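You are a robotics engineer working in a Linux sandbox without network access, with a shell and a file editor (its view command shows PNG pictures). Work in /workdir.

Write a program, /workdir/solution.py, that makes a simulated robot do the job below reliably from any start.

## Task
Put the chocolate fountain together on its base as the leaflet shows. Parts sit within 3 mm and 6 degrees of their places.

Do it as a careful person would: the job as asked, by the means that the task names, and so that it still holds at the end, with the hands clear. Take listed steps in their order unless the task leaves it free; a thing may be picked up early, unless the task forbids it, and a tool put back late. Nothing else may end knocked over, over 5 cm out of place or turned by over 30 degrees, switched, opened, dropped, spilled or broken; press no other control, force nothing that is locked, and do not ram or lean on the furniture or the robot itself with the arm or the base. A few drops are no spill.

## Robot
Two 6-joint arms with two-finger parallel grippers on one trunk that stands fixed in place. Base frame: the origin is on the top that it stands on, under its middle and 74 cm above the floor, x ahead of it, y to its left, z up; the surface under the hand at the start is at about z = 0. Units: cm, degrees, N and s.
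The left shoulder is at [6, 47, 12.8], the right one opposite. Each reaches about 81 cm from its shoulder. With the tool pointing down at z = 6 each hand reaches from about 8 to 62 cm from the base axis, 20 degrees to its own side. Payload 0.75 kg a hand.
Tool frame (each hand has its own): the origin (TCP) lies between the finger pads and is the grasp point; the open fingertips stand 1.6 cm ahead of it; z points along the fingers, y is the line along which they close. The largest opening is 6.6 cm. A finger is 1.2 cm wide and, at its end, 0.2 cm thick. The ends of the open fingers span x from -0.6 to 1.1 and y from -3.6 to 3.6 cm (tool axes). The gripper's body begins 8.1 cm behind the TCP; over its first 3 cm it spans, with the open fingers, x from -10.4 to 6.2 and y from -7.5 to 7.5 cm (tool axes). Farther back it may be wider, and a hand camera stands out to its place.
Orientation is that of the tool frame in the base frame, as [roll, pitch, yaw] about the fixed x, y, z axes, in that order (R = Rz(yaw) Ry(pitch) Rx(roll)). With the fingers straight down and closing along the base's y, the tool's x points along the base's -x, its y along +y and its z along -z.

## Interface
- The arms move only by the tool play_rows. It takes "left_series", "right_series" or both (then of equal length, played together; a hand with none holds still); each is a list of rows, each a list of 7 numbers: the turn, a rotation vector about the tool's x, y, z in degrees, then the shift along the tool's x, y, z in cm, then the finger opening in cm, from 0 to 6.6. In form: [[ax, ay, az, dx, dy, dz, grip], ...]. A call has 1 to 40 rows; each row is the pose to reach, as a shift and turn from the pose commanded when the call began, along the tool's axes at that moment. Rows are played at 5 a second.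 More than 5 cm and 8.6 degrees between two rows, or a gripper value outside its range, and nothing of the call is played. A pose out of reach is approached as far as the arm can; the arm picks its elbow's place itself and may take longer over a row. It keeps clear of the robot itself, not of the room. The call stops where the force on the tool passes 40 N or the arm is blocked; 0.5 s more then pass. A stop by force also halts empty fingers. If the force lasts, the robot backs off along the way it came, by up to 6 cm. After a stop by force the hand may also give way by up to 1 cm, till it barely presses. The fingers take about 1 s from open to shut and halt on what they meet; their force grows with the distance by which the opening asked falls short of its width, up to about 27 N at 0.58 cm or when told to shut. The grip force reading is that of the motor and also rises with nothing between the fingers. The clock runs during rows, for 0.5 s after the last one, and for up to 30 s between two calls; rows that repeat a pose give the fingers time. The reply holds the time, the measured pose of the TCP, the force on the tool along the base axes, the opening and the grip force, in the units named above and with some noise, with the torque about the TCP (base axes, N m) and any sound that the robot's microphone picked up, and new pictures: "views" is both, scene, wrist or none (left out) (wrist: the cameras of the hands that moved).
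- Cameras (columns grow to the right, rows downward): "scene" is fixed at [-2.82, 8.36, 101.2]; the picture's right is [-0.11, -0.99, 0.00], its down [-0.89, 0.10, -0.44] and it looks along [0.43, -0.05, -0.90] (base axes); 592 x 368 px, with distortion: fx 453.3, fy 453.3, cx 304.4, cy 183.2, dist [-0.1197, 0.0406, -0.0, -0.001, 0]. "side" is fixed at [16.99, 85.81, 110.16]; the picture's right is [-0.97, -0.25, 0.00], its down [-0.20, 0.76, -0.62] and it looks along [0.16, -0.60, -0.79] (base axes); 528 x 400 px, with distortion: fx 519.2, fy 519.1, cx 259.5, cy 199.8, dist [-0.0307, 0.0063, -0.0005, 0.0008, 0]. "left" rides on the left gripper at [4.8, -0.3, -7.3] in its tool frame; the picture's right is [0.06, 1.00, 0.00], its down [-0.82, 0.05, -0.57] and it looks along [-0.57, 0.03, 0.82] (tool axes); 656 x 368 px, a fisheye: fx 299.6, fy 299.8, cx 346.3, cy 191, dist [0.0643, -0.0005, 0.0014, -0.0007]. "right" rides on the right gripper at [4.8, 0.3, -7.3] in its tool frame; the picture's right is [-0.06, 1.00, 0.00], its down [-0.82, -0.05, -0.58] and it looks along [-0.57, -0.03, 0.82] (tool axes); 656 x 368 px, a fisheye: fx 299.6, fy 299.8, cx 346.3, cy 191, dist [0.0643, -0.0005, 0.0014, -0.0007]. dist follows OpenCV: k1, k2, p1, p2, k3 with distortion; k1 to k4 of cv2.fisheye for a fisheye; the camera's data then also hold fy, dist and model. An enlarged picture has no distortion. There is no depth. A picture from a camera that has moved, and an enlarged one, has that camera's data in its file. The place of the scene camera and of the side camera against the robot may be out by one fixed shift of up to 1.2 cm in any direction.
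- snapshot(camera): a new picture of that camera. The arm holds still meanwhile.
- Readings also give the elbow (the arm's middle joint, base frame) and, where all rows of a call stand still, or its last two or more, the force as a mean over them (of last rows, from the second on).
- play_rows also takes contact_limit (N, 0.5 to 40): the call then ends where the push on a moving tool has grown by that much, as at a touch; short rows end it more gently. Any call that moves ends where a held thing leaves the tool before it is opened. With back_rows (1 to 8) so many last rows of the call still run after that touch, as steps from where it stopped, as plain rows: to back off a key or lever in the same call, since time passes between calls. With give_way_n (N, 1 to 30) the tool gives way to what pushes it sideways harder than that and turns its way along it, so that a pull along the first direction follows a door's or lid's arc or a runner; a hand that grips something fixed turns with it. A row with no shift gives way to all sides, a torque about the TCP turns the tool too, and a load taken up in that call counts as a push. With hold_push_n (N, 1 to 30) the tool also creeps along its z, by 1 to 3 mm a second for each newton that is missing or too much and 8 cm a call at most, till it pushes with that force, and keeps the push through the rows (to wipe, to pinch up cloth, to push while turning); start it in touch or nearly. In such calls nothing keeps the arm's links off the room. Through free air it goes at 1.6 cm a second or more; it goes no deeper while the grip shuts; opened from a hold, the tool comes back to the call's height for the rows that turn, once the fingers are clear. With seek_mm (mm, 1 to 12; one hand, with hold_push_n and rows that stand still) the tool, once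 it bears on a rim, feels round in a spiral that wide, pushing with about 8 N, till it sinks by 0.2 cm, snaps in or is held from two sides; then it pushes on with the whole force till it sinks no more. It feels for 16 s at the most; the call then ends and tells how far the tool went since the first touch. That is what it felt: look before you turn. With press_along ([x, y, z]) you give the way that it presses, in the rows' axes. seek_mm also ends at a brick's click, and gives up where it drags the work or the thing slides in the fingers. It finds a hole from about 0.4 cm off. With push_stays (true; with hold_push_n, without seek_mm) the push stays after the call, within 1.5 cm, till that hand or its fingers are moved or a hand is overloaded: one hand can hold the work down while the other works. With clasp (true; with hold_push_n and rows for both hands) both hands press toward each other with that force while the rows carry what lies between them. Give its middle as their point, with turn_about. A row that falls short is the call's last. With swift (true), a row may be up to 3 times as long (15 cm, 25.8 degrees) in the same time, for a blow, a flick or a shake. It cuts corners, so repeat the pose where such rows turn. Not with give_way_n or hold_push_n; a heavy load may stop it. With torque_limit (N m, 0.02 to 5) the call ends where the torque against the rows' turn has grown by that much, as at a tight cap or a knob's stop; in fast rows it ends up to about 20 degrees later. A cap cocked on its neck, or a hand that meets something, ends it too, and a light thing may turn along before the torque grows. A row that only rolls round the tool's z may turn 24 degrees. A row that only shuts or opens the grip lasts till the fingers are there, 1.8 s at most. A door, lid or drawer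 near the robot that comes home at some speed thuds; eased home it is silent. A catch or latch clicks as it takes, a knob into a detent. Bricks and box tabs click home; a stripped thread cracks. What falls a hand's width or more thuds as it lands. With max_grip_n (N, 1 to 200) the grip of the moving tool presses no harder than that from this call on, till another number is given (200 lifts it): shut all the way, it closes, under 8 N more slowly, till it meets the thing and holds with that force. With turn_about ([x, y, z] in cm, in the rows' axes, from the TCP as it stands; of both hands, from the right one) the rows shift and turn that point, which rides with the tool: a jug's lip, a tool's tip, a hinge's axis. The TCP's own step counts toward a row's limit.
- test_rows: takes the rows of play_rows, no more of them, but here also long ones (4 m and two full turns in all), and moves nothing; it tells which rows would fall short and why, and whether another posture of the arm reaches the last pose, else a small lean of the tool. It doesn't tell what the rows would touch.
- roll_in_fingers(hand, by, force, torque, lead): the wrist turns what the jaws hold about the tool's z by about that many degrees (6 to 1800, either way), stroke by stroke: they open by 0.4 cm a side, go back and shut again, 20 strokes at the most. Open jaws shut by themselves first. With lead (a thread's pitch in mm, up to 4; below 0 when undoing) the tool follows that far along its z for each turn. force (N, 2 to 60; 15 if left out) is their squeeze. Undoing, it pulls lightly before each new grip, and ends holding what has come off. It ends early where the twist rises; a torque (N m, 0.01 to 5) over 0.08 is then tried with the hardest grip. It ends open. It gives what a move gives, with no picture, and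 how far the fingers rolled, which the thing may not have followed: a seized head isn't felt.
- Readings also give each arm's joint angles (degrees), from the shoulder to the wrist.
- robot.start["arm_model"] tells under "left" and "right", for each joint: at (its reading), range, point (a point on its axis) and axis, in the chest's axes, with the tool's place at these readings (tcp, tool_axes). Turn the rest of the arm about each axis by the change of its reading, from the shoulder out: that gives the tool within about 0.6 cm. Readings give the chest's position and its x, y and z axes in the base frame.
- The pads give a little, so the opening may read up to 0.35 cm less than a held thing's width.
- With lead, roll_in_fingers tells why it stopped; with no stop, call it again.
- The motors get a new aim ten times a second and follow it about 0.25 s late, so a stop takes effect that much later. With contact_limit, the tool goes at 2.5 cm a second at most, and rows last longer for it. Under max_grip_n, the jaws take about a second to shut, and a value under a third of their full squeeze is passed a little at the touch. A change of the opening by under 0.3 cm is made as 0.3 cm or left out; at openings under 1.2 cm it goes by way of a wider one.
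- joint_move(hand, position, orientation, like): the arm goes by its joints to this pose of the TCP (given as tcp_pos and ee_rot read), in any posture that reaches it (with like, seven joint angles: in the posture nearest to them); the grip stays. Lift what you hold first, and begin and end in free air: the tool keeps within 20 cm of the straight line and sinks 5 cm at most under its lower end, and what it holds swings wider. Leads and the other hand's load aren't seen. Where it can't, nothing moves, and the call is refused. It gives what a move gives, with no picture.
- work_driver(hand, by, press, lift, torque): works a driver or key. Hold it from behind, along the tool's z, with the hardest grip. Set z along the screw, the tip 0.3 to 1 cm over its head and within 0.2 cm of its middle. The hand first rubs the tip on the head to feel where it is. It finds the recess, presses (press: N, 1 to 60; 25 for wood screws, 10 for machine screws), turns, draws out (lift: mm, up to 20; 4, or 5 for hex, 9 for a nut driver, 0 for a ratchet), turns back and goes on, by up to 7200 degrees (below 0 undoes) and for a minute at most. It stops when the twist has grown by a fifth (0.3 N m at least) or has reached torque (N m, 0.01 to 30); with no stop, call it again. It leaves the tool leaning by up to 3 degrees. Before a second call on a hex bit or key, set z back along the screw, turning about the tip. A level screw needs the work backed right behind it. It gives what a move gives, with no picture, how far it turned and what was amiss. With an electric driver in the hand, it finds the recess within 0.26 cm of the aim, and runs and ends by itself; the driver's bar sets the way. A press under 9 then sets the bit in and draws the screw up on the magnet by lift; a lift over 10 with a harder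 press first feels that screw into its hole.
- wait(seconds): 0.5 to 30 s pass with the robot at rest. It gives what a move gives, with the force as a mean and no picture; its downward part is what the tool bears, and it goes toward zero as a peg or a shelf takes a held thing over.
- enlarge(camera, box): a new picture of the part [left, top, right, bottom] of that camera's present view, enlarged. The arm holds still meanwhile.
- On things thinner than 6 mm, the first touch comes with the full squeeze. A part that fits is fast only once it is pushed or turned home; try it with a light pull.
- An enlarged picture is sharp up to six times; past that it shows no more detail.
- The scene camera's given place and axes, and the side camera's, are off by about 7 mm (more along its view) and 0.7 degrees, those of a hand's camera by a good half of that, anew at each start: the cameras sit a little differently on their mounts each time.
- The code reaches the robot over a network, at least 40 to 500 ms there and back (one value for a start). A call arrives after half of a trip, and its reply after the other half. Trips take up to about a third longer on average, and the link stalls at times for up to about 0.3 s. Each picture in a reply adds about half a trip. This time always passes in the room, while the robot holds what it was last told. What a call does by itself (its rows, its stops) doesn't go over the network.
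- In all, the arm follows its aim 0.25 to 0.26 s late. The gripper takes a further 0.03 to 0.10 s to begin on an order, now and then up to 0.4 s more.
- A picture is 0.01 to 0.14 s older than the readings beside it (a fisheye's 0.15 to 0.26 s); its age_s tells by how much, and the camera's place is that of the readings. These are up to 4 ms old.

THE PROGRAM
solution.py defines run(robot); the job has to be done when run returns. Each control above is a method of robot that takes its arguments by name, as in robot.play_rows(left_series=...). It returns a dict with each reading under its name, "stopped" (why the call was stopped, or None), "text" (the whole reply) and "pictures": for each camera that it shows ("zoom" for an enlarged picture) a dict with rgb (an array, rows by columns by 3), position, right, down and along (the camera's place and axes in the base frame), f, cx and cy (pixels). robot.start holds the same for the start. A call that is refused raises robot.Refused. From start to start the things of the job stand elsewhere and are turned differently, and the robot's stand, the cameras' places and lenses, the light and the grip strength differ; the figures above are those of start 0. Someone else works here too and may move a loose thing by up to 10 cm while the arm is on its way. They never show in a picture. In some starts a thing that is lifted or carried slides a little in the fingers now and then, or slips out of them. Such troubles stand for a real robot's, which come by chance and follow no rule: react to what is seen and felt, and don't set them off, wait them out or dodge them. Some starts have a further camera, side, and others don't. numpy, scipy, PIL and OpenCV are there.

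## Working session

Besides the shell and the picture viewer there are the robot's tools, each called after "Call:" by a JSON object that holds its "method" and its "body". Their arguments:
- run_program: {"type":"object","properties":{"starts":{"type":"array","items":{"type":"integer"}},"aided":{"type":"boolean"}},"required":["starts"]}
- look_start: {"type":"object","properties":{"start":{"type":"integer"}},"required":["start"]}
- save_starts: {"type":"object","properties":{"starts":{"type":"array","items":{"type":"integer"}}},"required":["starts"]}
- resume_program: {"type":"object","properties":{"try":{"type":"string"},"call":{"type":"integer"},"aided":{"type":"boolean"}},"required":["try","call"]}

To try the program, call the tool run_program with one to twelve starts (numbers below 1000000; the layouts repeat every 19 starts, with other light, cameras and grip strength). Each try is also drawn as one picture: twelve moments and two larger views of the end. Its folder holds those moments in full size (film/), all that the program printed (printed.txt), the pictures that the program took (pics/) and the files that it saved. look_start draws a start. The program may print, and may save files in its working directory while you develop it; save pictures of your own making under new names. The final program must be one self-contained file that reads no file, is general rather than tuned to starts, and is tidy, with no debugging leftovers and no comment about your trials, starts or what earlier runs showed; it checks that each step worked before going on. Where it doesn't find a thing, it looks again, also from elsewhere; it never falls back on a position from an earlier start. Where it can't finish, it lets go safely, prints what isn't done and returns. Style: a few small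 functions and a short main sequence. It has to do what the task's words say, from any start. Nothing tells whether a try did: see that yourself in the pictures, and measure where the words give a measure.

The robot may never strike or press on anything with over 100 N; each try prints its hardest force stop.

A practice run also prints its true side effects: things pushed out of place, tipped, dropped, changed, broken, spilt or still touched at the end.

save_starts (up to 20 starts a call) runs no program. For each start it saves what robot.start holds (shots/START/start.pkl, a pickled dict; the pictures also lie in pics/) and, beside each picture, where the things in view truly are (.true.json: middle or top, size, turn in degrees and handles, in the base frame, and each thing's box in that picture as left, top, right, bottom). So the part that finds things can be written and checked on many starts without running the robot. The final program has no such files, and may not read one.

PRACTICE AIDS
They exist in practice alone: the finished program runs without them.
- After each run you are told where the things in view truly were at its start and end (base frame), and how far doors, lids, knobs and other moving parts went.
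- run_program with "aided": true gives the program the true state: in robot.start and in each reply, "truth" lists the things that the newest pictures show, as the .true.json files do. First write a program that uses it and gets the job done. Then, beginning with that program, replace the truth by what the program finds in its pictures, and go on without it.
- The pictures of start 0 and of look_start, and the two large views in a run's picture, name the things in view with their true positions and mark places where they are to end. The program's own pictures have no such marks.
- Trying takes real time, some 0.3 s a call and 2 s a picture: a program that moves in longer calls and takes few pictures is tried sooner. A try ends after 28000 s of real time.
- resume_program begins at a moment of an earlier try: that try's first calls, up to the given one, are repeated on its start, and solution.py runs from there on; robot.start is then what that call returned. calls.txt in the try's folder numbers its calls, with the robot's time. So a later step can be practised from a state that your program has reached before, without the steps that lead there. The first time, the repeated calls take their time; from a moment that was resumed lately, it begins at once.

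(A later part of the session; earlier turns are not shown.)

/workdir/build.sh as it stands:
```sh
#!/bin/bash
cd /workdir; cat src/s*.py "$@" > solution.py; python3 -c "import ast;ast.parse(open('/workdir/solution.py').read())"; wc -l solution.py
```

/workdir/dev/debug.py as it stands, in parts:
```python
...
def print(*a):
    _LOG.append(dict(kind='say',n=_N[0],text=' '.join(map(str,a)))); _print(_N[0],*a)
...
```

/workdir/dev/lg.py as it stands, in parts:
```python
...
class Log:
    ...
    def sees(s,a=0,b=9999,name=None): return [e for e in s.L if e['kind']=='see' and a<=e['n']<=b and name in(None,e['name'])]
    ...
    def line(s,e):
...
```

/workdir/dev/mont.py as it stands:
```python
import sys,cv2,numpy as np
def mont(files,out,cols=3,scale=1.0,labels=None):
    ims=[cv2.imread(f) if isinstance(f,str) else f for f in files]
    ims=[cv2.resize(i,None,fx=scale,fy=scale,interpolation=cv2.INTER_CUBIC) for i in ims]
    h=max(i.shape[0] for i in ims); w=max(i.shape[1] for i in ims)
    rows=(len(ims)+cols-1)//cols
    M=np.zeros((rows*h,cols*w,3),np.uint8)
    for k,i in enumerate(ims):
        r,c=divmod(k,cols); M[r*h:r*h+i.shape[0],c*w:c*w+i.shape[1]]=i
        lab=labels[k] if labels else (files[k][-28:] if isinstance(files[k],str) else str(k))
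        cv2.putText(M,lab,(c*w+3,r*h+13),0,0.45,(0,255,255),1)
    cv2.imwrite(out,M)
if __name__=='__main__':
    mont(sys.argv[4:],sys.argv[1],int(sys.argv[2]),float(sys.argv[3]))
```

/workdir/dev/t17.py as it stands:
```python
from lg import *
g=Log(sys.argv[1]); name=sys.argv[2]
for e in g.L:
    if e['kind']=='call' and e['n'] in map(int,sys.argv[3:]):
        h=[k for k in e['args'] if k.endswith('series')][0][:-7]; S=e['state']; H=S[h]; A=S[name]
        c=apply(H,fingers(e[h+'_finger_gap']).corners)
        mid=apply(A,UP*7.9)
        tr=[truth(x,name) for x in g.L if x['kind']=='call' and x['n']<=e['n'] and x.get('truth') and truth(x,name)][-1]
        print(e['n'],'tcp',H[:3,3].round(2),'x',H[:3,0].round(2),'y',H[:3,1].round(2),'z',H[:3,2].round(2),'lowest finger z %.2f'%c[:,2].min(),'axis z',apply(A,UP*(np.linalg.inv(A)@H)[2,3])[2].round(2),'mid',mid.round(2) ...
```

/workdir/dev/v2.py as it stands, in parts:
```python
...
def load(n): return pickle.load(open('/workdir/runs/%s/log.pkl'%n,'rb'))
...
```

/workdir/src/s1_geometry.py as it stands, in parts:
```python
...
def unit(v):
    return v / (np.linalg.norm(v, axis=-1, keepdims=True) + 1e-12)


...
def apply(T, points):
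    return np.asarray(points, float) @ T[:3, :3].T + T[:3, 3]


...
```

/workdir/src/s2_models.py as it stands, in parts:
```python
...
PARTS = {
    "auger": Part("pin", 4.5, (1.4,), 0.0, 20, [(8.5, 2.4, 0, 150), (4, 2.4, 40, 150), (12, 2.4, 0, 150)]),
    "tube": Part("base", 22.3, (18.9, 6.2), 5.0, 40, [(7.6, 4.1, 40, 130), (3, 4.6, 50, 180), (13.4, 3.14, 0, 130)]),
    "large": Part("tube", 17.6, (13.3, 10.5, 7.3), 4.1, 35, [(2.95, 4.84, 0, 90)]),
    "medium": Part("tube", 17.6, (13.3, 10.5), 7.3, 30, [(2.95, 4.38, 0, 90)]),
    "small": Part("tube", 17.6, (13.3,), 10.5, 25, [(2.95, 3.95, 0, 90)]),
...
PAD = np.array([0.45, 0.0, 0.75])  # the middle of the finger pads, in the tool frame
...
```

Call:
{"method": "run_program", "body": {"starts": [64,65,66,67,68,69], "aided": false}}

```text
start 64: the program ran to its end; ended at 792 s after 531 calls; force stops 0; side effects: none; picture: runs/024_start64/film.png
truly, at the start (base frame, cm): chocolate fountain base middle [35.2, 9.7, 4.9], turned 100.0 degrees; fountain auger middle [43.1, 23.0, 8.9], turned -90.0 degrees; fountain tube middle [50.8, -5.5, 8.4], turned -41.0 degrees; large fountain tier middle [35.9, 38.9, 2.6], turned 6.0 degrees; medium fountain tier middle [28.9, -25.9, 2.6], turned -24.0 degrees; small fountain tier middle [43.8, -27.2, 2.6], turned 28.0 degrees; auger guide middle [49.0, 28.9, 1.9], turned -141.0 degrees; fountain crown middle [26.9, -10.1, 2.8], turned -165.0 degrees; blue parts board middle [36.9, 8.0, 1.2], turned -90.0 degrees; fountain leaflet middle [65.4, 20.8, 28.6], turned -96.0 degrees; waffle iron lid middle [72.0, -9.8, 24.2], turned to -0.0 degrees (shut 0.0, open 100.0); waffle iron cord middle [68.0, -27.0, 16.9]; waffle iron middle [72.0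, -11.5, 18.9], turned 180.0 degrees; waffle iron plug middle [69.0, -32.3, 24.3], turned 180.0 degrees
truly, at the end (base frame, cm): chocolate fountain base middle [35.3, 9.7, 4.9], turned 100.0 degrees; fountain auger middle [35.2, 9.7, 13.9], turned -81.0 degrees; fountain tube middle [35.3, 9.8, 13.5], turned -10.0 degrees; large fountain tier middle [35.3, 9.7, 11.7], turned -10.0 degrees; medium fountain tier middle [35.2, 9.7, 14.9], turned -41.0 degrees; small fountain tier middle [35.3, 9.8, 18.1], turned 102.0 degrees; auger guide middle [35.3, 9.8, 21.3], turned -140.0 degrees; fountain crown middle [35.3, 9.8, 21.4], turned -166.0 degrees
truly, parts that move: waffle iron lid turns from 0 (shut) to 100 (open) degrees: -0 at the start, -0 to -0 on the way, -0 at the end; top baking drawer slides from 0 (shut) to 392 (open) mm: 0 at the start, 0 to 0 on the way, 0 at the end
The fountain is assembled.

start 65: the program ran to its end; ended at 933 s after 591 calls; force stops 0; side effects: none; picture: runs/024_start65/film.png
truly, at the start (base frame, cm): chocolate fountain base middle [36.0, 0.0, 4.9], turned -88.0 degrees; fountain auger middle [40.4, 15.2, 8.9], turned -88.0 degrees; fountain tube middle [47.1, -15.9, 8.5], turned 136.0 degrees; large fountain tier middle [38.7, 29.4, 2.6], turned -137.0 degrees; medium fountain tier middle [30.3, -30.8, 2.6], turned 172.0 degrees; small fountain tier middle [42.3, -26.4, 2.6], turned 78.0 degrees; auger guide middle [33.2, 15.1, 1.9], turned -110.0 degrees; fountain crown middle [25.6, -17.0, 2.8], turned -172.0 degrees; blue parts board middle [35.0, 0.0, 1.2], turned -88.0 degrees; fountain leaflet middle [63.4, 18.6, 28.6], turned -92.0 degrees; waffle iron cord middle [68.0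, -32.0, 16.9]; waffle iron plug middle [69.0, -37.3, 24.3], turned 180.0 degrees
truly, at the end (base frame, cm): chocolate fountain base middle [36.0, 0.0, 4.9], turned -88.0 degrees; fountain auger middle [36.1, 0.0, 13.9], turned -86.0 degrees; fountain tube middle [36.1, 0.1, 13.5], turned -153.0 degrees; large fountain tier middle [36.0, 0.0, 11.7], turned 168.0 degrees; medium fountain tier middle [36.0, 0.0, 14.9], turned 169.0 degrees; small fountain tier middle [36.0, 0.0, 18.1], turned 82.0 degrees; auger guide middle [36.1, 0.1, 21.3], turned -75.0 degrees; fountain crown middle [36.0, 0.1, 21.4], turned -145.0 degrees
truly, parts that move: waffle iron lid turns from 0 (shut) to 100 (open) degrees: -0 at the start, -0 to -0 on the way, -0 at the end; waffle iron dial turns from 0 (shut) to 90 (open) degrees: 0 at the start, 0 to 0 on the way, 0 at the end; top baking drawer slides from 0 (shut) to 392 (open) mm: 0 at the start, 0 to 0 on the way, 0 at the end
Trouble with the tube: it slid in the fingers.
Trouble with the large: it slipped out of the fingers.
The fountain is assembled.

start 66: the program ran to its end; ended at 889 s after 582 calls; force stops 0; side effects: none; picture: runs/024_start66/film.png
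truly, at the start (base frame, cm): chocolate fountain base middle [40.2, 5.5, 4.9], turned -176.0 degrees; fountain auger middle [41.9, 23.8, 8.9], turned -90.0 degrees; fountain tube middle [46.1, -8.4, 8.5], turned 115.0 degrees; large fountain tier middle [33.5, 43.6, 2.6], turned 8.0 degrees; medium fountain tier middle [30.5, -19.2, 2.6], turned -90.0 degrees; small fountain tier middle [44.7, -18.1, 2.6], turned -161.0 degrees; auger guide middle [35.9, 18.2, 1.9], turned 125.0 degrees; fountain crown middle [25.0, -8.0, 2.8], turned 107.0 degrees; blue parts board middle [36.0, 8.8, 1.2], turned -90.0 degrees; fountain leaflet middle [67.3, 18.9, 28.6], turned -87.0 degrees; waffle iron cord middle [68.0, -27.0, 16.9]; waffle iron plug middle [69.0, -32.3, 24.3], turned 180.0 degrees; waffle iron lid middle [72.0, -9.9, 24.2], turned to -0.0 degrees (shut 0.0, open 100.0); waffle iron middle [72.0, -11.6, 18.9], turned 180.0 degrees
truly, at the end (base frame, cm): chocolate fountain base middle [40.2, 5.5, 4.9], turned -176.0 degrees; fountain auger middle [40.2, 5.5, 13.9], turned -177.0 degrees; fountain tube middle [40.2, 5.5, 13.5], turned 131.0 degrees; large fountain tier middle [40.2, 5.5, 11.7], turned -36.0 degrees; medium fountain tier middle [40.2, 5.5, 14.9], turned -57.0 degrees; small fountain tier middle [40.2, 5.5, 18.1], turned -101.0 degrees; auger guide middle [40.2, 5.5, 21.3], turned 126.0 degrees; fountain crown middle [40.2, 5.5, 21.4], turned 138.0 degrees
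truly, parts that move: waffle iron lid turns from 0 (shut) to 100 (open) degrees: -0 at the start, -0 to -0 on the way, -0 at the end; top baking drawer slides from 0 (shut) to 392 (open) mm: 0 at the start, 0 to 0 on the way, 0 at the end; waffle iron dial turns from 0 (shut) to 90 (open) degrees: 0 at the start, 0 to 0 on the way, 0 at the end
The fountain is assembled.

start 67: the program ran to its end; ended at 991 s after 753 calls; force stops 0; side effects: none; picture: runs/024_start67/film.png
truly, at the start (base frame, cm): chocolate fountain base middle [37.5, 7.7, 4.9], turned -90.0 degrees; fountain auger middle [42.6, 22.7, 8.9], turned -90.0 degrees; fountain tube middle [44.0, -13.4, 8.5], turned -53.0 degrees; large fountain tier middle [28.0, 38.8, 2.6], turned -114.0 degrees; medium fountain tier middle [29.6, -22.9, 2.6], turned -73.0 degrees; small fountain tier middle [41.5, -27.0, 2.6], turned -90.0 degrees; auger guide middle [50.7, 8.5, 1.4], turned -81.0 degrees; fountain crown middle [21.7, -6.6, 2.3], turned -124.0 degrees; blue parts board middle [36.5, 7.7, 1.2], turned -90.0 degrees; fountain leaflet middle [64.6, 23.5, 28.6], turned -85.0 degrees; waffle iron cord middle [68.0, -27.0, 16.9]; waffle iron lid middle [72.0, -9.9, 24.2], turned to -0.0 degrees (shut 0.0, open 100.0); waffle iron middle [72.0, -11.6, 18.9], turned 180.0 degrees; waffle iron plug middle [69.0, -32.3, 24.3], turned 180.0 degrees
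truly, at the end (base frame, cm): chocolate fountain base middle [36.0, -4.6, 4.9], turned -88.0 degrees; fountain auger middle [36.0, -4.5, 13.9], turned -88.0 degrees; fountain tube middle [36.1, -4.5, 13.5], turned -38.0 degrees; large fountain tier middle [36.1, -4.5, 11.7], turned -115.0 degrees; medium fountain tier middle [36.1, -4.5, 14.9], turned -47.0 degrees; small fountain tier middle [36.1, -4.6, 18.1], turned -14.0 degrees; auger guide middle [36.0, -4.6, 21.3], turned -163.0 degrees; fountain crown middle [36.1, -4.5, 21.4], turned -125.0 degrees
truly, parts that move: waffle iron lid turns from 0 (shut) to 100 (open) degrees: -0 at the start, -0 to -0 on the way, -0 at the end; waffle iron dial turns from 0 (shut) to 90 (open) degrees: 0 at the start, 0 to 0 on the way, 0 at the end; top baking drawer slides from 0 (shut) to 392 (open) mm: 0 at the start, 0 to 0 on the way, 0 at the end; second baking drawer slides from 0 (shut) to 392 (open) mm: 0 at the start, 0 to 0 on the way, 0 at the end
Trouble with the medium: it slipped out of the fingers.
Trouble with the medium: it slipped out of the fingers.
Trouble with the medium: it slipped out of the fingers.
Trouble with the medium: it slipped out of the fingers.
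The fountain is assembled.

start 68: the program ran to its end; ended at 747 s after 515 calls; force stops 0; side effects: none; picture: runs/024_start68/film.png
truly, at the start (base frame, cm): chocolate fountain base middle [29.6, 6.0, 4.9], turned -79.0 degrees; fountain auger middle [37.8, 20.5, 8.9], turned -91.0 degrees; fountain tube middle [33.9, -10.6, 8.5], turned -118.0 degrees; large fountain tier middle [19.0, 33.9, 2.6], turned -167.0 degrees; medium fountain tier middle [25.6, -28.1, 2.6], turned -96.0 degrees; small fountain tier middle [42.7, -32.2, 2.3], turned -59.0 degrees; auger guide middle [46.0, 25.3, 1.4], turned -75.0 degrees; fountain crown middle [26.0, -9.4, 2.8], turned -91.0 degrees; blue parts board middle [31.6, 5.5, 1.2], turned -91.0 degrees; fountain leaflet middle [61.9, 16.2, 28.6], turned -89.0 degrees; waffle iron lid middle [67.0, -14.9, 24.2], turned to -0.0 degrees (shut 0.0, open 100.0); waffle iron middle [67.0, -16.6, 18.9], turned 180.0 degrees; waffle iron cord middle [63.0, -32.0, 16.9]; waffle iron plug middle [64.0, -37.3, 24.3], turned 180.0 degrees; soups book middle [54.7, -31.4, -4.2], turned 0.0 degrees
truly, at the end (base frame, cm): chocolate fountain base middle [29.6, 6.0, 4.9], turned -79.0 degrees; fountain auger middle [29.7, 6.0, 13.9], turned -79.0 degrees; fountain tube middle [29.6, 6.0, 13.5], turned -119.0 degrees; large fountain tier middle [29.6, 6.0, 11.7], turned 145.0 degrees; medium fountain tier middle [29.6, 6.0, 14.9], turned -97.0 degrees; small fountain tier middle [29.6, 6.0, 18.1], turned 18.0 degrees; auger guide middle [29.6, 6.0, 21.3], turned -90.0 degrees; fountain crown middle [29.6, 6.0, 21.4], turned -119.0 degrees
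truly, parts that move: waffle iron lid turns from 0 (shut) to 100 (open) degrees: -0 at the start, -0 to -0 on the way, -0 at the end; top baking drawer slides from 0 (shut) to 392 (open) mm: 0 at the start, 0 to 0 on the way, 0 at the end; waffle iron dial turns from 0 (shut) to 90 (open) degrees: 0 at the start, 0 to 0 on the way, 0 at the end
The fountain is assembled.

start 69: the program ran to its end; ended at 725 s after 534 calls; force stops 0; side effects: none; picture: runs/024_start69/film.png
truly, at the start (base frame, cm): chocolate fountain base middle [35.3, 14.2, 4.9], turned -87.0 degrees; fountain auger middle [39.5, 29.5, 8.9], turned -87.0 degrees; fountain tube middle [43.6, -4.0, 8.5], turned 90.0 degrees; large fountain tier middle [33.3, 39.6, 2.6], turned -16.0 degrees; medium fountain tier middle [29.6, -19.7, 2.6], turned 87.0 degrees; small fountain tier middle [45.2, -22.0, 2.6], turned 64.0 degrees; auger guide middle [34.7, 27.3, 1.9], turned 22.0 degrees; fountain crown middle [29.1, -6.6, 2.8], turned -93.0 degrees; blue parts board middle [34.3, 14.2, 1.2], turned -87.0 degrees; fountain leaflet middle [66.3, 19.9, 28.6], turned -90.0 degrees; waffle iron lid middle [72.0, -9.9, 24.2], turned to -0.0 degrees (shut 0.0, open 100.0); waffle iron middle [72.0, -11.6, 18.9], turned 180.0 degrees; waffle iron cord middle [68.0, -27.0, 16.9]; waffle iron plug middle [69.0, -32.3, 24.3], turned 180.0 degrees; waffle iron dial middle [77.8, -1.3, 18.9], turned to 0.0 degrees (shut 0.0, open 90.0)
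truly, at the end (base frame, cm): chocolate fountain base middle [35.3, 14.2, 4.9], turned -87.0 degrees; fountain auger middle [35.3, 14.2, 13.9], turned -87.0 degrees; fountain tube middle [35.3, 14.2, 13.5], turned 107.0 degrees; large fountain tier middle [35.3, 14.2, 11.7], turned -31.0 degrees; medium fountain tier middle [35.3, 14.2, 14.9], turned 72.0 degrees; small fountain tier middle [35.3, 14.2, 18.1], turned 154.0 degrees; auger guide middle [35.3, 14.2, 21.3], turned 18.0 degrees; fountain crown middle [35.3, 14.2, 21.4], turned -94.0 degrees
truly, parts that move: waffle iron lid turns from 0 (shut) to 100 (open) degrees: -0 at the start, -0 to -0 on the way, -0 at the end; waffle iron dial turns from 0 (shut) to 90 (open) degrees: 0 at the start, 0 to 0 on the way, 0 at the end; top baking drawer slides from 0 (shut) to 392 (open) mm: 0 at the start, 0 to 0 on the way, 0 at the end
The fountain is assembled.
```

```bash
cd /workdir; ls runs/024_start67 runs/024_start67/film; wc -l runs/024_start67/calls.txt; tail -42 runs/024_start67/calls.txt | cut -c1-200; grep -n "left the tool\|stopped" runs/024_start67/calls.txt | cut -c1-200 | head
```

```text
runs/024_start67:
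calls.txt
film
film.png
pics
printed.txt
solution.py

runs/024_start67/film:
00_0s.png
01_47s.png
02_89s.png
03_116s.png
04_168s.png
05_240s.png
06_338s.png
07_467s.png
08_642s.png
09_750s.png
10_883s.png
11_991s.png
753 runs/024_start67/calls.txt
712 932.8 s enlarge
713 933.6 s enlarge
714 935.3 s play_rows
715 936.5 s play_rows
716 938.8 s play_rows
717 938.9 s enlarge
718 939.2 s enlarge
719 944.0 s play_rows
720 948.4 s play_rows
721 948.5 s enlarge
722 950.8 s play_rows
723 950.8 s enlarge
724 952.9 s play_rows
725 954.3 s play_rows
726 955.3 s play_rows
727 956.6 s play_rows
728 958.8 s play_rows
729 958.9 s enlarge
730 960.2 s play_rows
731 960.3 s enlarge
732 962.8 s play_rows
733 963.9 s play_rows
734 965.1 s play_rows
735 965.2 s enlarge
736 967.2 s play_rows
737 968.4 s play_rows
738 969.4 s play_rows
739 970.8 s play_rows
740 972.9 s play_rows
741 973.0 s enlarge
742 974.4 s play_rows
743 974.4 s enlarge
744 976.9 s play_rows
745 978.1 s play_rows
746 978.2 s enlarge
747 980.4 s play_rows
748 981.9 s play_rows
749 982.9 s play_rows
750 984.2 s play_rows
751 986.4 s play_rows
752 986.5 s enlarge
753 990.5 s play_rows
```

View /workdir/runs/024_start67/film.png

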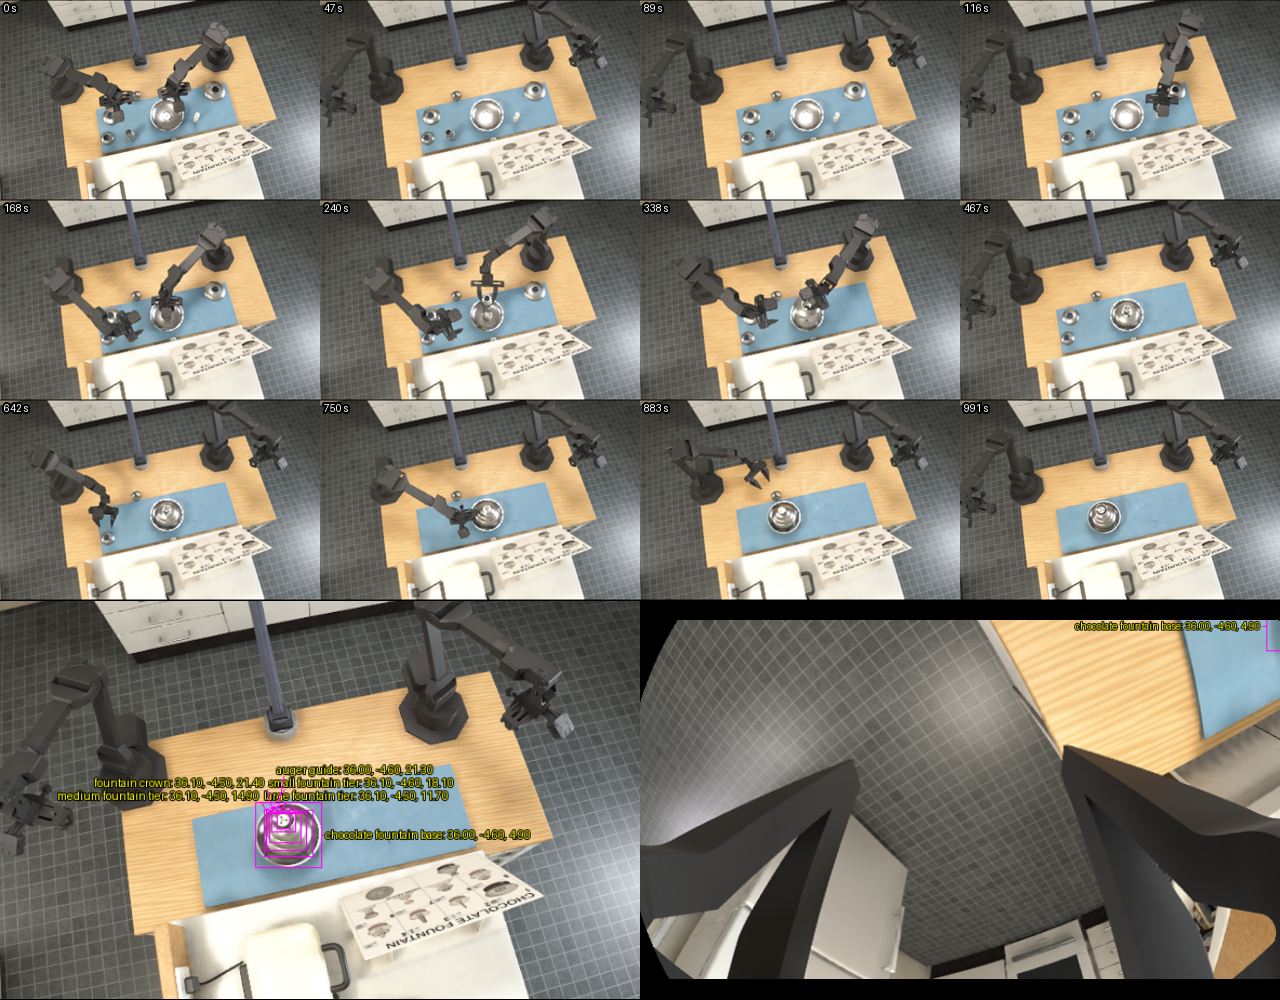

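```bash
cd /workdir && ./build.sh dev/debug.py
```

```text
1582 solution.py
```

Call:
{"method": "run_program", "body": {"starts": [67], "aided": true}}

```text
start 67: the program ran to its end; ended at 872 s after 598 calls; force stops 0; side effects: none; picture: runs/025_start67/film.png
truly, at the start (base frame, cm): chocolate fountain base middle [37.5, 7.7, 4.9], turned -90.0 degrees; fountain auger middle [42.6, 22.7, 8.9], turned -90.0 degrees; fountain tube middle [44.0, -13.4, 8.5], turned -53.0 degrees; large fountain tier middle [28.0, 38.8, 2.6], turned -114.0 degrees; medium fountain tier middle [29.6, -22.9, 2.6], turned -73.0 degrees; small fountain tier middle [41.5, -27.0, 2.6], turned -90.0 degrees; auger guide middle [50.7, 8.5, 1.4], turned -81.0 degrees; fountain crown middle [21.7, -6.6, 2.3], turned -124.0 degrees; blue parts board middle [36.5, 7.7, 1.2], turned -90.0 degrees; fountain leaflet middle [64.6, 23.5, 28.6], turned -85.0 degrees; waffle iron cord middle [68.0, -27.0, 16.9]; waffle iron lid middle [72.0, -9.9, 24.2], turned to -0.0 degrees (shut 0.0, open 100.0); waffle iron middle [72.0, -11.6, 18.9], turned 180.0 degrees; waffle iron plug middle [69.0, -32.3, 24.3], turned 180.0 degrees
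truly, at the end (base frame, cm): chocolate fountain base middle [35.8, 5.8, 4.9], turned -87.0 degrees; fountain auger middle [35.9, 5.8, 13.9], turned -87.0 degrees; fountain tube middle [35.9, 5.8, 13.5], turned -39.0 degrees; large fountain tier middle [35.9, 5.7, 11.7], turned -111.0 degrees; medium fountain tier middle [35.9, 5.7, 14.9], turned -23.0 degrees; small fountain tier middle [35.8, 5.7, 18.1], turned -13.0 degrees; auger guide middle [35.9, 5.8, 21.3], turned -88.0 degrees; fountain crown middle [35.9, 5.8, 21.4], turned -121.0 degrees
truly, parts that move: waffle iron lid turns from 0 (shut) to 100 (open) degrees: -0 at the start, -0 to -0 on the way, -0 at the end; waffle iron dial turns from 0 (shut) to 90 (open) degrees: 0 at the start, 0 to 0 on the way, 0 at the end; top baking drawer slides from 0 (shut) to 392 (open) mm: 0 at the start, 0 to 0 on the way, 0 at the end; second baking drawer slides from 0 (shut) to 392 (open) mm: 0 at the start, 0 to 0 on the way, 0 at the end
598 The fountain is assembled.
598 calls 598 pics 262 cpu 230 clock 872.3
```

```bash
cd /workdir/dev && ls ../runs/024_start67/pics | wc -l; ls ../runs/024_start67/pics | tail -24 | tr '\n' ' '; echo; python3 - <<'E'
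import sys; sys.argv=['x']
from lg import *
for r in ['025_start67','021_start48','021_start51']:
    g=Log(r)
    for e in g.L:
        if e['kind']=='call' and e['call']=='play_rows' and e['stack'].endswith(('slide_base/set_grip','slide_base/move')):
            h=[k for k in e['args'] if k.endswith('series')][0][:-7]
            print(r,g.line(e)[:120],'grip force',e[h+'_finger_force'],'pad',apply(np.linalg.inv(e['state']['base'])@e['state'][h],PAD).round(2))
E
```

```text
738
765_zoom.json 765_zoom.png 769_zoom.json 769_zoom.png 770_zoom.json 770_zoom.png 773_zoom.json 773_zoom.png 775_zoom.json 775_zoom.png 781_zoom.json 781_zoom.png 783_zoom.json 783_zoom.png 787_zoom.json 787_zoom.png 793_zoom.json 793_zoom.png 795_zoom.json 795_zoom.png 798_zoom.json 798_zoom.png 805_zoom.json 805_zoom.png 
025_start67 442 R om/slide_base/set_grip r2  c[0.00 0.00 0.00] p[37.63 -0.57 8.79] F[3 4 -1] g0.33   grip force 32.8 pad [-0.02 -8.15  7.  ]
025_start67 443 R e_room/slide_base/move r36 c[-0.36 -13.99 0.04] p[36.40 -13.08 8.79] F[4 12 -5] g0.30   grip force 33.3 pad [ -1.26 -20.67   7.01]
025_start67 567 L up/slide_base/set_grip r2  c[0.00 0.00 0.00] p[37.22 3.80 8.87] F[-0 2 6] g0.23   grip force 32.8 pad [0.94 8.1  7.09]
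025_start67 568 L idy_up/slide_base/move r34 c[1.80 12.65 1.14] p[36.67 14.35 8.88] F[3 -14 -6] g0.20   grip force 33.0 pad [ 0.38 18.64  7.12]
025_start67 580 L up/slide_base/set_grip r2  c[0.00 0.00 0.00] p[41.30 12.39 8.73] F[2 -0 2] g0.30   grip force 32.7 pad [5.79 5.86 6.96]
025_start67 581 L idy_up/slide_base/move r9  c[2.23 1.76 0.17] p[41.34 12.41 8.71] F[-10 -1 0] g0.30   grip force 32.9 pad [5.8  5.88 6.95]
025_start67 592 L up/slide_base/set_grip r2  c[0.00 0.00 0.00] p[41.29 12.40 8.64] F[-3 3 -0] g0.30   grip force 32.7 pad [5.69 5.89 6.87]
025_start67 593 L idy_up/slide_base/move r9  c[2.18 1.92 0.11] p[41.33 12.42 8.64] F[-9 -1 -0] g0.30   grip force 33.1 pad [5.71 5.91 6.87]
021_start48 416 R om/slide_base/set_grip r2  c[0.00 0.00 0.00] p[37.81 -0.54 8.80] F[-1 -2 5] g0.34   grip force 24.9 pad [ 0.05 -8.22  7.  ]
021_start48 417 R e_room/slide_base/move r37 c[-0.24 -14.11 0.58] p[36.36 -12.68 8.84] F[3 14 -5] g0.31   grip force 25.0 pad [ -1.42 -20.36   7.05]
021_start48 540 L up/slide_base/set_grip r2  c[0.00 0.00 0.00] p[37.37 4.17 8.89] F[4 -6 0] g0.26   grip force 25.2 pad [0.97 8.1  7.07]
021_start48 541 L idy_up/slide_base/move r32 c[1.99 12.18 0.53] p[37.18 14.43 8.93] F[2 -13 -5] g0.19   grip force 25.0 pad [ 0.76 18.37  7.12]
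021_start48 551 L up/slide_base/set_grip r2  c[0.00 0.00 0.00] p[41.21 12.80 8.85] F[-0 1 4] g0.22   grip force 25.6 pad [4.56 6.63 7.04]
021_start48 552 L idy_up/slide_base/move r8  c[1.75 2.05 0.23] p[41.22 12.82 8.84] F[-5 -8 -2] g0.24   grip force 25.1 pad [4.56 6.66 7.03]
021_start48 564 L up/slide_base/set_grip r2  c[0.00 0.00 0.00] p[41.32 12.86 9.03] F[5 -4 0] g0.24   grip force 24.8 pad [4.66 6.67 7.21]
021_start48 565 L idy_up/slide_base/move r8  c[1.43 1.84 -0.95] p[41.30 12.94 9.01] F[-5 -6 -0] g0.24   grip force 25.0 pad [4.63 6.76 7.2 ]
021_start51 130 R om/slide_base/set_grip r2  c[0.00 0.00 0.00] p[31.79 -3.21 8.77] F[-3 -5 -2] g0.32   grip force 33.1 pad [-0.03 -8.15  7.07]
021_start51 131 R e_room/slide_base/move r17 c[-0.05 -6.23 0.65] p[31.16 -8.31 8.92] F[2 10 -4] g0.30   grip force 33.1 pad [ -0.65 -13.23   7.23]
021_start51 422 L up/slide_base/set_grip r2  c[0.00 0.00 0.00] p[32.02 8.26 8.78] F[0 -0 7] g0.25   grip force 32.5 pad [0.84 7.89 7.12]
021_start51 423 L idy_up/slide_base/move r15 c[0.55 5.21 1.02] p[31.52 12.44 8.90] F[2 -13 -5] g0.21   grip force 33.3 pad [ 0.33 12.05  7.26]
```

```bash
cd /workdir/dev && python3 - <<'E'
import sys; sys.argv=['x']
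from lg import *
L=[l.split() for l in open('/workdir/runs/024_start67/calls.txt')]
print(' '.join('%s%s'%(l[0],l[3][0]) if int(l[0])%10==0 else l[3][0] for l in L[255:500]))
print([ (l[0],l[1]) for l in L[255:500:20]])
# empty-finger gaps
for r in sorted(glob.glob('/workdir/runs/02[0-3]*')):
    g=Log(r+'/log.pkl')
    for s in g.L:
        if s['kind']=='say' and 'slipped' in s['text']:
            e=[c for c in g.L if c['kind']=='call' and c['n']==s['n']+1][0]; print(min(e['left_finger_gap'],e['right_finger_gap']),end=' ')
import json
fs=sorted(glob.glob('/workdir/runs/024_start67/pics/*.json')); print(json.load(open(fs[150])).keys())
print(' '.join(f.split('/')[-1][:3]+('s' if json.load(open(f))['position'][2]>90 else '') for f in fs if 290<int(f.split('/')[-1][:3])<520))
E
```

```text
p p p p 260e e p p p p e e p p 270p e e p p p p p e e 280p p p e e p p p p e 290e p p p p p p p p e 300e p p p e e p p e e 310e e e p e p e p e p 320p p p p p p p e e e 330e e e e e e e e e e 340e e e e e e e e e e 350p e p e p e p p p p 360p e p p p p p e e e 370e e e e e e e e e e 380e e e e e e e e e e 390p e p e p e p p p p 400p p p e p p p p p p 410e e e e e e e e e e 420e e e e e e e e e e 430e e e p p e p e p e 440p p p p p e p p p p 450p e e e e e e e e e 460e e e e e e e e e e 470e e e e p p e p e p 480e p p p p p p p e p 490p e p e e p p p e e 500p
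[('256', '343.8'), ('276', '363.1'), ('296', '382.8'), ('316', '410.3'), ('336', '429.3'), ('356', '442.8'), ('376', '462.5'), ('396', '476.7'), ('416', '501.7'), ('436', '516.1'), ('456', '538.1'), ('476', '550.4'), ('496', '579.4')]
0.0 0.0 0.0 0.0 0.0 0.0 0.0 0.0 dict_keys(['position', 'right', 'down', 'along', 'f', 'cx', 'cy', 'age_s'])
293 294 299 300 305 306 312 313 317 318 323 324 334 335 339 340 344s 345s 346s 347s 348s 350 352 354 364s 365s 366s 367s 368s 369s 370s 371s 372s 373s 374s 375s 376s 377s 378s 379s 380s 381s 382s 383s 384s 385s 386s 388 390 393 399 405s 406s 407s 408s 409s 410s 411s 412s 413s 414s 415s 416s 417s 418s 419s 420s 421s 422s 423s 424s 425s 426s 427s 430 432 434 442 450s 451s 452s 453s 454s 455s 456s 457s 458s 459s 460s 461s 462s 463s 464s 465s 466s 467s 468s 469s 470s 471s 472s 475 477 479 486 492s 493s 494s 495s 496s 497s 498s 499s 500s 501s 502s 503s 504s 505s 506s 507s 508s 509s 510s 511s 512s 513s 514s 518
```

```bash
cd /workdir/dev && python3 - <<'E'
from v2 import *
ids=[354,393,399,434,442,479,486,522]
fs=sorted(glob.glob('/workdir/runs/024_start67/pics/*.png'))
have={int(f.split('/')[-1][:3]):f for f in fs}
ids=[i for i in ids if i in have]+[i for i in sorted(have) if 514<i<535][2:5]
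ids=list(dict.fromkeys(ids))[:9]
ims=[cv2.imread(have[i]) for i in ids]; ims=[cv2.resize(im,None,fx=400/max(im.shape),fy=400/max(im.shape),interpolation=cv2.INTER_AREA) for im in ims]
mont(ims,'/workdir/view/c7_d.png',3,1,labels=list(map(str,ids)))
E
```

```text
(no output)
```

View /workdir/view/c7_d.png

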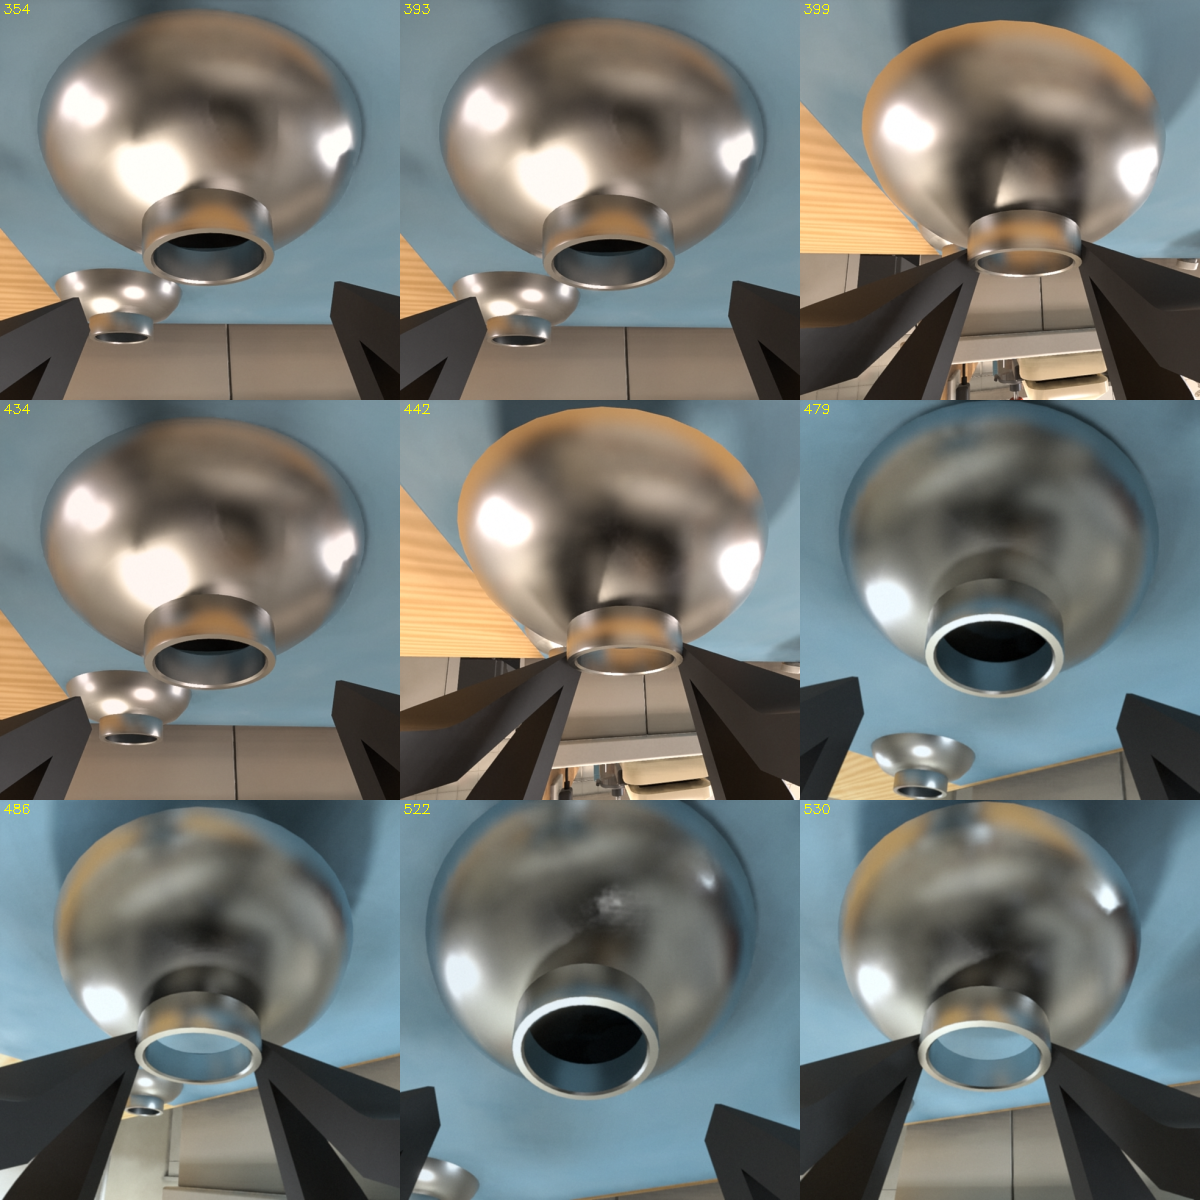

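```bash
cd /workdir/dev && cat > t23.py <<'E'
from lg import *
import collections
D=collections.defaultdict(list)
for r in sorted(glob.glob('/workdir/runs/0*')):
    try: g=Log(r+'/log.pkl')
    except Exception: continue
    if '021_start51' in r: continue
    says=[s for s in g.L if s['kind']=='say' and 'slipped' in s['text']]
    for e in g.sees():
        if e['stack'].endswith('pick/confirm/look') and e['ok'] and e['name'] in ('large','medium','small','crown','guide'):
            H=np.linalg.inv(e['state'][e['name']])@e['state'][e['camera']]; pad=apply(H,PAD)
            lean=np.degrees(np.arctan2(-H[2,0],-H[2,2])); fw=unit(H[:3,2]*[1,1,0])
            D[e['name'],any(0<s['n']-e['n']<5 for s in says)].append([lean,pad[2]-PARTS[e['name']].grips[0][0],pad@fw,e['gaps'][e['camera']]])
for k in sorted(D):
    a=np.array(D[k])
    print(k,len(a),'mean',a.mean(0).round(2),'sd',a.std(0).round(2),'max',a.max(0).round(2)) if not k[1] else print(k,a.round(2).tolist())
E
python3 t23.py
```

```text
('crown', False) 38 mean [28.   -0.02  0.02  5.68] sd [25.36  0.08  0.07  0.03] max [45.21  0.16  0.18  5.74]
('crown', True) [[40.45, -0.04, 0.06, 5.64], [35.27, 0.09, 0.08, 5.63], [34.87, -0.03, -0.02, 5.7], [40.04, 0.04, 0.06, 5.66]]
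('guide', False) 37 mean [33.76 -0.07  0.    3.02] sd [15.28  0.09  0.08  0.03] max [75.18  0.22  0.12  3.08]
('guide', True) [[24.86, 0.09, 0.0, 3.0]]
('large', False) 37 mean [34.62 -0.06  0.04  4.78] sd [0.3  0.08 0.08 0.02] max [35.2   0.33  0.17  4.83]
('large', True) [[34.93, 0.09, 0.01, 4.78]]
('medium', False) 37 mean [41.4   0.04  0.04  4.3 ] sd [4.45 0.17 0.07 0.03] max [50.14  0.45  0.17  4.34]
('medium', True) [[45.15, -0.03, 0.01, 4.29], [29.77, -0.15, 0.07, 4.3]]
('small', False) 37 mean [43.75 -0.05  0.03  3.86] sd [5.54 0.06 0.06 0.02] max [60.2   0.08  0.17  3.89]
('small', True) [[49.74, -0.16, -0.02, 3.89], [35.19, 0.08, 0.11, 3.88]]
```

```bash
cd /workdir/dev && cat > t24.py <<'E'
from lg import *
for r in sorted(glob.glob('/workdir/runs/0*')):
    try: g=Log(r+'/log.pkl')
    except Exception: continue
    for e in g.sees():
        if e['stack'].endswith('pick/confirm/look') and e['ok'] and e['name'] in ('large','medium','small'):
            h=e['camera']; rel=lambda s: apply(np.linalg.inv(s['state'][e['name']])@s['state'][h],PAD)[2]-2.95
            if rel(e)>0.2:
                c=[c for c in g.L if c['kind']=='call' and c['n']<e['n'] and c['stack'].endswith('pick/set_grip')][-1]
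                b=[x for x in g.L if x['kind']=='call' and x['n']==c['n']-1][0]
                print(r[-11:],e['n'],e['name'],h,'before grip %.2f at grip %.2f after %.2f'%(rel(b),rel(c),rel(e)),g.line(e)[20:90])
E
python3 t24.py
```

```text
018_start28 290 medium right before grip 0.30 at grip 0.32 after 0.24 m ok (0.65) 0.65 n338  m0   d[0.05 0.01 0.08][0.0 -0.1 0.0] err[0.06 0
018_start31 221 large left before grip 0.28 at grip 0.44 after 0.33   ok  0.69 n313  m23  d[0.36 0.17 0.10][0.0 -0.3 -0.1] err[-0.08 -0.26
018_start34 289 medium right before grip 0.21 at grip 0.26 after 0.32 m ok (0.60) 0.60 n397  m4   d[0.04 0.16 -0.06][0.1 -0.3 -0.0] err[0.34
018_start35 300 medium right before grip 0.18 at grip 0.32 after 0.22 m ok (0.61) 0.60 n379  m2   d[0.11 0.03 0.11][0.3 0.1 0.0] err[-0.12 -
019_start41 336 medium right before grip 0.26 at grip 0.33 after 0.29 m ok (0.61) 0.61 n404  m4   d[-0.09 0.15 0.06][0.3 -0.3 -0.0] err[-0.3
020_start43 321 medium right before grip 0.30 at grip 0.42 after 0.45 m ok (0.62) 0.62 n355  m5   d[-0.11 0.15 -0.03][0.0 -0.0 -0.1] err[0.1
021_start49 344 medium right before grip 0.34 at grip 0.46 after 0.35 m ok  0.71 n398  m7   d[0.23 0.10 0.11][0.4 -0.2 0.0] err[0.41 0.50 -0
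022_start54 316 medium right before grip 0.41 at grip 0.48 after 0.36 m ok (0.67) 0.66 n388  m15  d[0.27 -0.13 0.14][0.2 -0.3 0.1] err[-0.44
023_start62 319 medium right before grip 0.38 at grip 0.39 after 0.40 m ok (0.68) 0.67 n360  m3   d[-0.07 0.14 -0.01][0.1 0.2 -0.0] err[-0.0
```

```bash
cd /workdir/dev && python3 lg.py 023_start62 306 319 call | cut -c1-110; python3 lg.py 022_start54 304 316 call | cut -c1-110;  python3 t17.py 023_start62 medium 316 | cut -c1-150
```

```text
306 R nce/pick/approach/move r5  c[2.25 0.12 -2.91] p[26.57 -21.91 7.75] F[0 1 -0] g6.60  
308 R nce/pick/approach/move r4  c[2.35 0.70 -2.15] p[28.60 -21.86 5.17] F[-1 -2 0] g6.60  
309 R k/approach/settle/move r3  c[0.78 0.72 -0.21] p[29.48 -21.07 5.00] F[-1 -1 1] g6.60  
310 R k/approach/settle/move r2  c[-0.20 -0.45 0.36] p[29.35 -21.13 5.21] F[1 4 -2] g6.60  
311 R k/approach/settle/move r3  c[-0.15 -0.46 -1.15] p[29.26 -21.48 4.57] F[0 -0 1] g6.60  
312 R k/approach/settle/move r3  c[0.23 0.63 1.29] p[29.34 -21.55 4.92] F[-2 -0 -2] g6.60  
313 R k/approach/settle/move r2  c[-0.13 0.05 -0.93] p[29.29 -21.37 4.59] F[-1 -1 1] g6.60  
314 R k/approach/settle/move r2  c[0.07 -0.03 0.92] p[29.34 -21.37 4.90] F[0 1 -2] g6.60  
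315 R k/approach/settle/move r2  c[-0.11 -0.24 -0.94] p[29.30 -21.48 4.50] F[-1 -1 0] g6.60  
316 R k/approach/settle/move r2  c[0.07 0.12 0.92] p[29.37 -21.22 5.15] F[-0 2 -2] g6.60  
317 R /advance/pick/set_grip r2  c[0.00 0.00 0.00] p[29.36 -21.24 5.15] F[-0 -0 -1] g4.30  
318 R mble/advance/pick/move r7  c[-0.09 0.14 3.15] p[29.30 -21.26 8.09] F[0 0 -2] g4.30 med[-15.35 -27.50 -2.
305 R nce/pick/approach/move r4  c[0.18 2.04 -2.26] p[27.75 -27.98 5.32] F[1 0 2] g6.61  
306 R k/approach/settle/move r3  c[0.53 0.79 -0.42] p[27.71 -27.47 4.59] F[-2 -1 1] g6.61  
307 R k/approach/settle/move r2  c[0.29 0.21 0.17] p[28.02 -27.15 4.79] F[-3 -2 2] g6.61  
308 R k/approach/settle/move r2  c[-0.37 -0.34 -0.33] p[28.13 -27.25 4.67] F[-0 1 1] g6.61  
309 R k/approach/settle/move r2  c[0.09 -0.01 0.78] p[28.15 -27.24 5.06] F[3 1 -1] g6.61  
310 R k/approach/settle/move r2  c[-0.21 -0.05 -0.86] p[27.97 -27.38 4.43] F[-1 1 0] g6.61  
311 R k/approach/settle/move r3  c[0.42 0.23 1.05] p[28.00 -27.30 5.09] F[1 1 -1] g6.61  
312 R k/approach/settle/move r2  c[-0.12 -0.05 -0.90] p[27.91 -27.28 4.60] F[-2 -1 1] g6.61  
313 R k/approach/settle/move r2  c[0.12 -0.07 0.68] p[28.26 -27.18 5.15] F[2 1 -2] g6.61  
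314 R /advance/pick/set_grip r2  c[0.00 0.00 0.00] p[28.32 -27.26 5.22] F[1 2 0] g4.30  
315 R mble/advance/pick/move r7  c[0.44 0.18 3.46] p[28.25 -27.39 8.02] F[-1 -0 -3] g4.30 med[-36.18 -0.42 -2.
316 tcp [ 29.37 -21.22   5.15] x [-0.68 -0.17 -0.71] y [-0.26  0.97  0.01] z [ 0.68  0.2  -0.7 ] lowest finger z 3.38 axis z 5.15 mid [ 29.53 -21.35  
```

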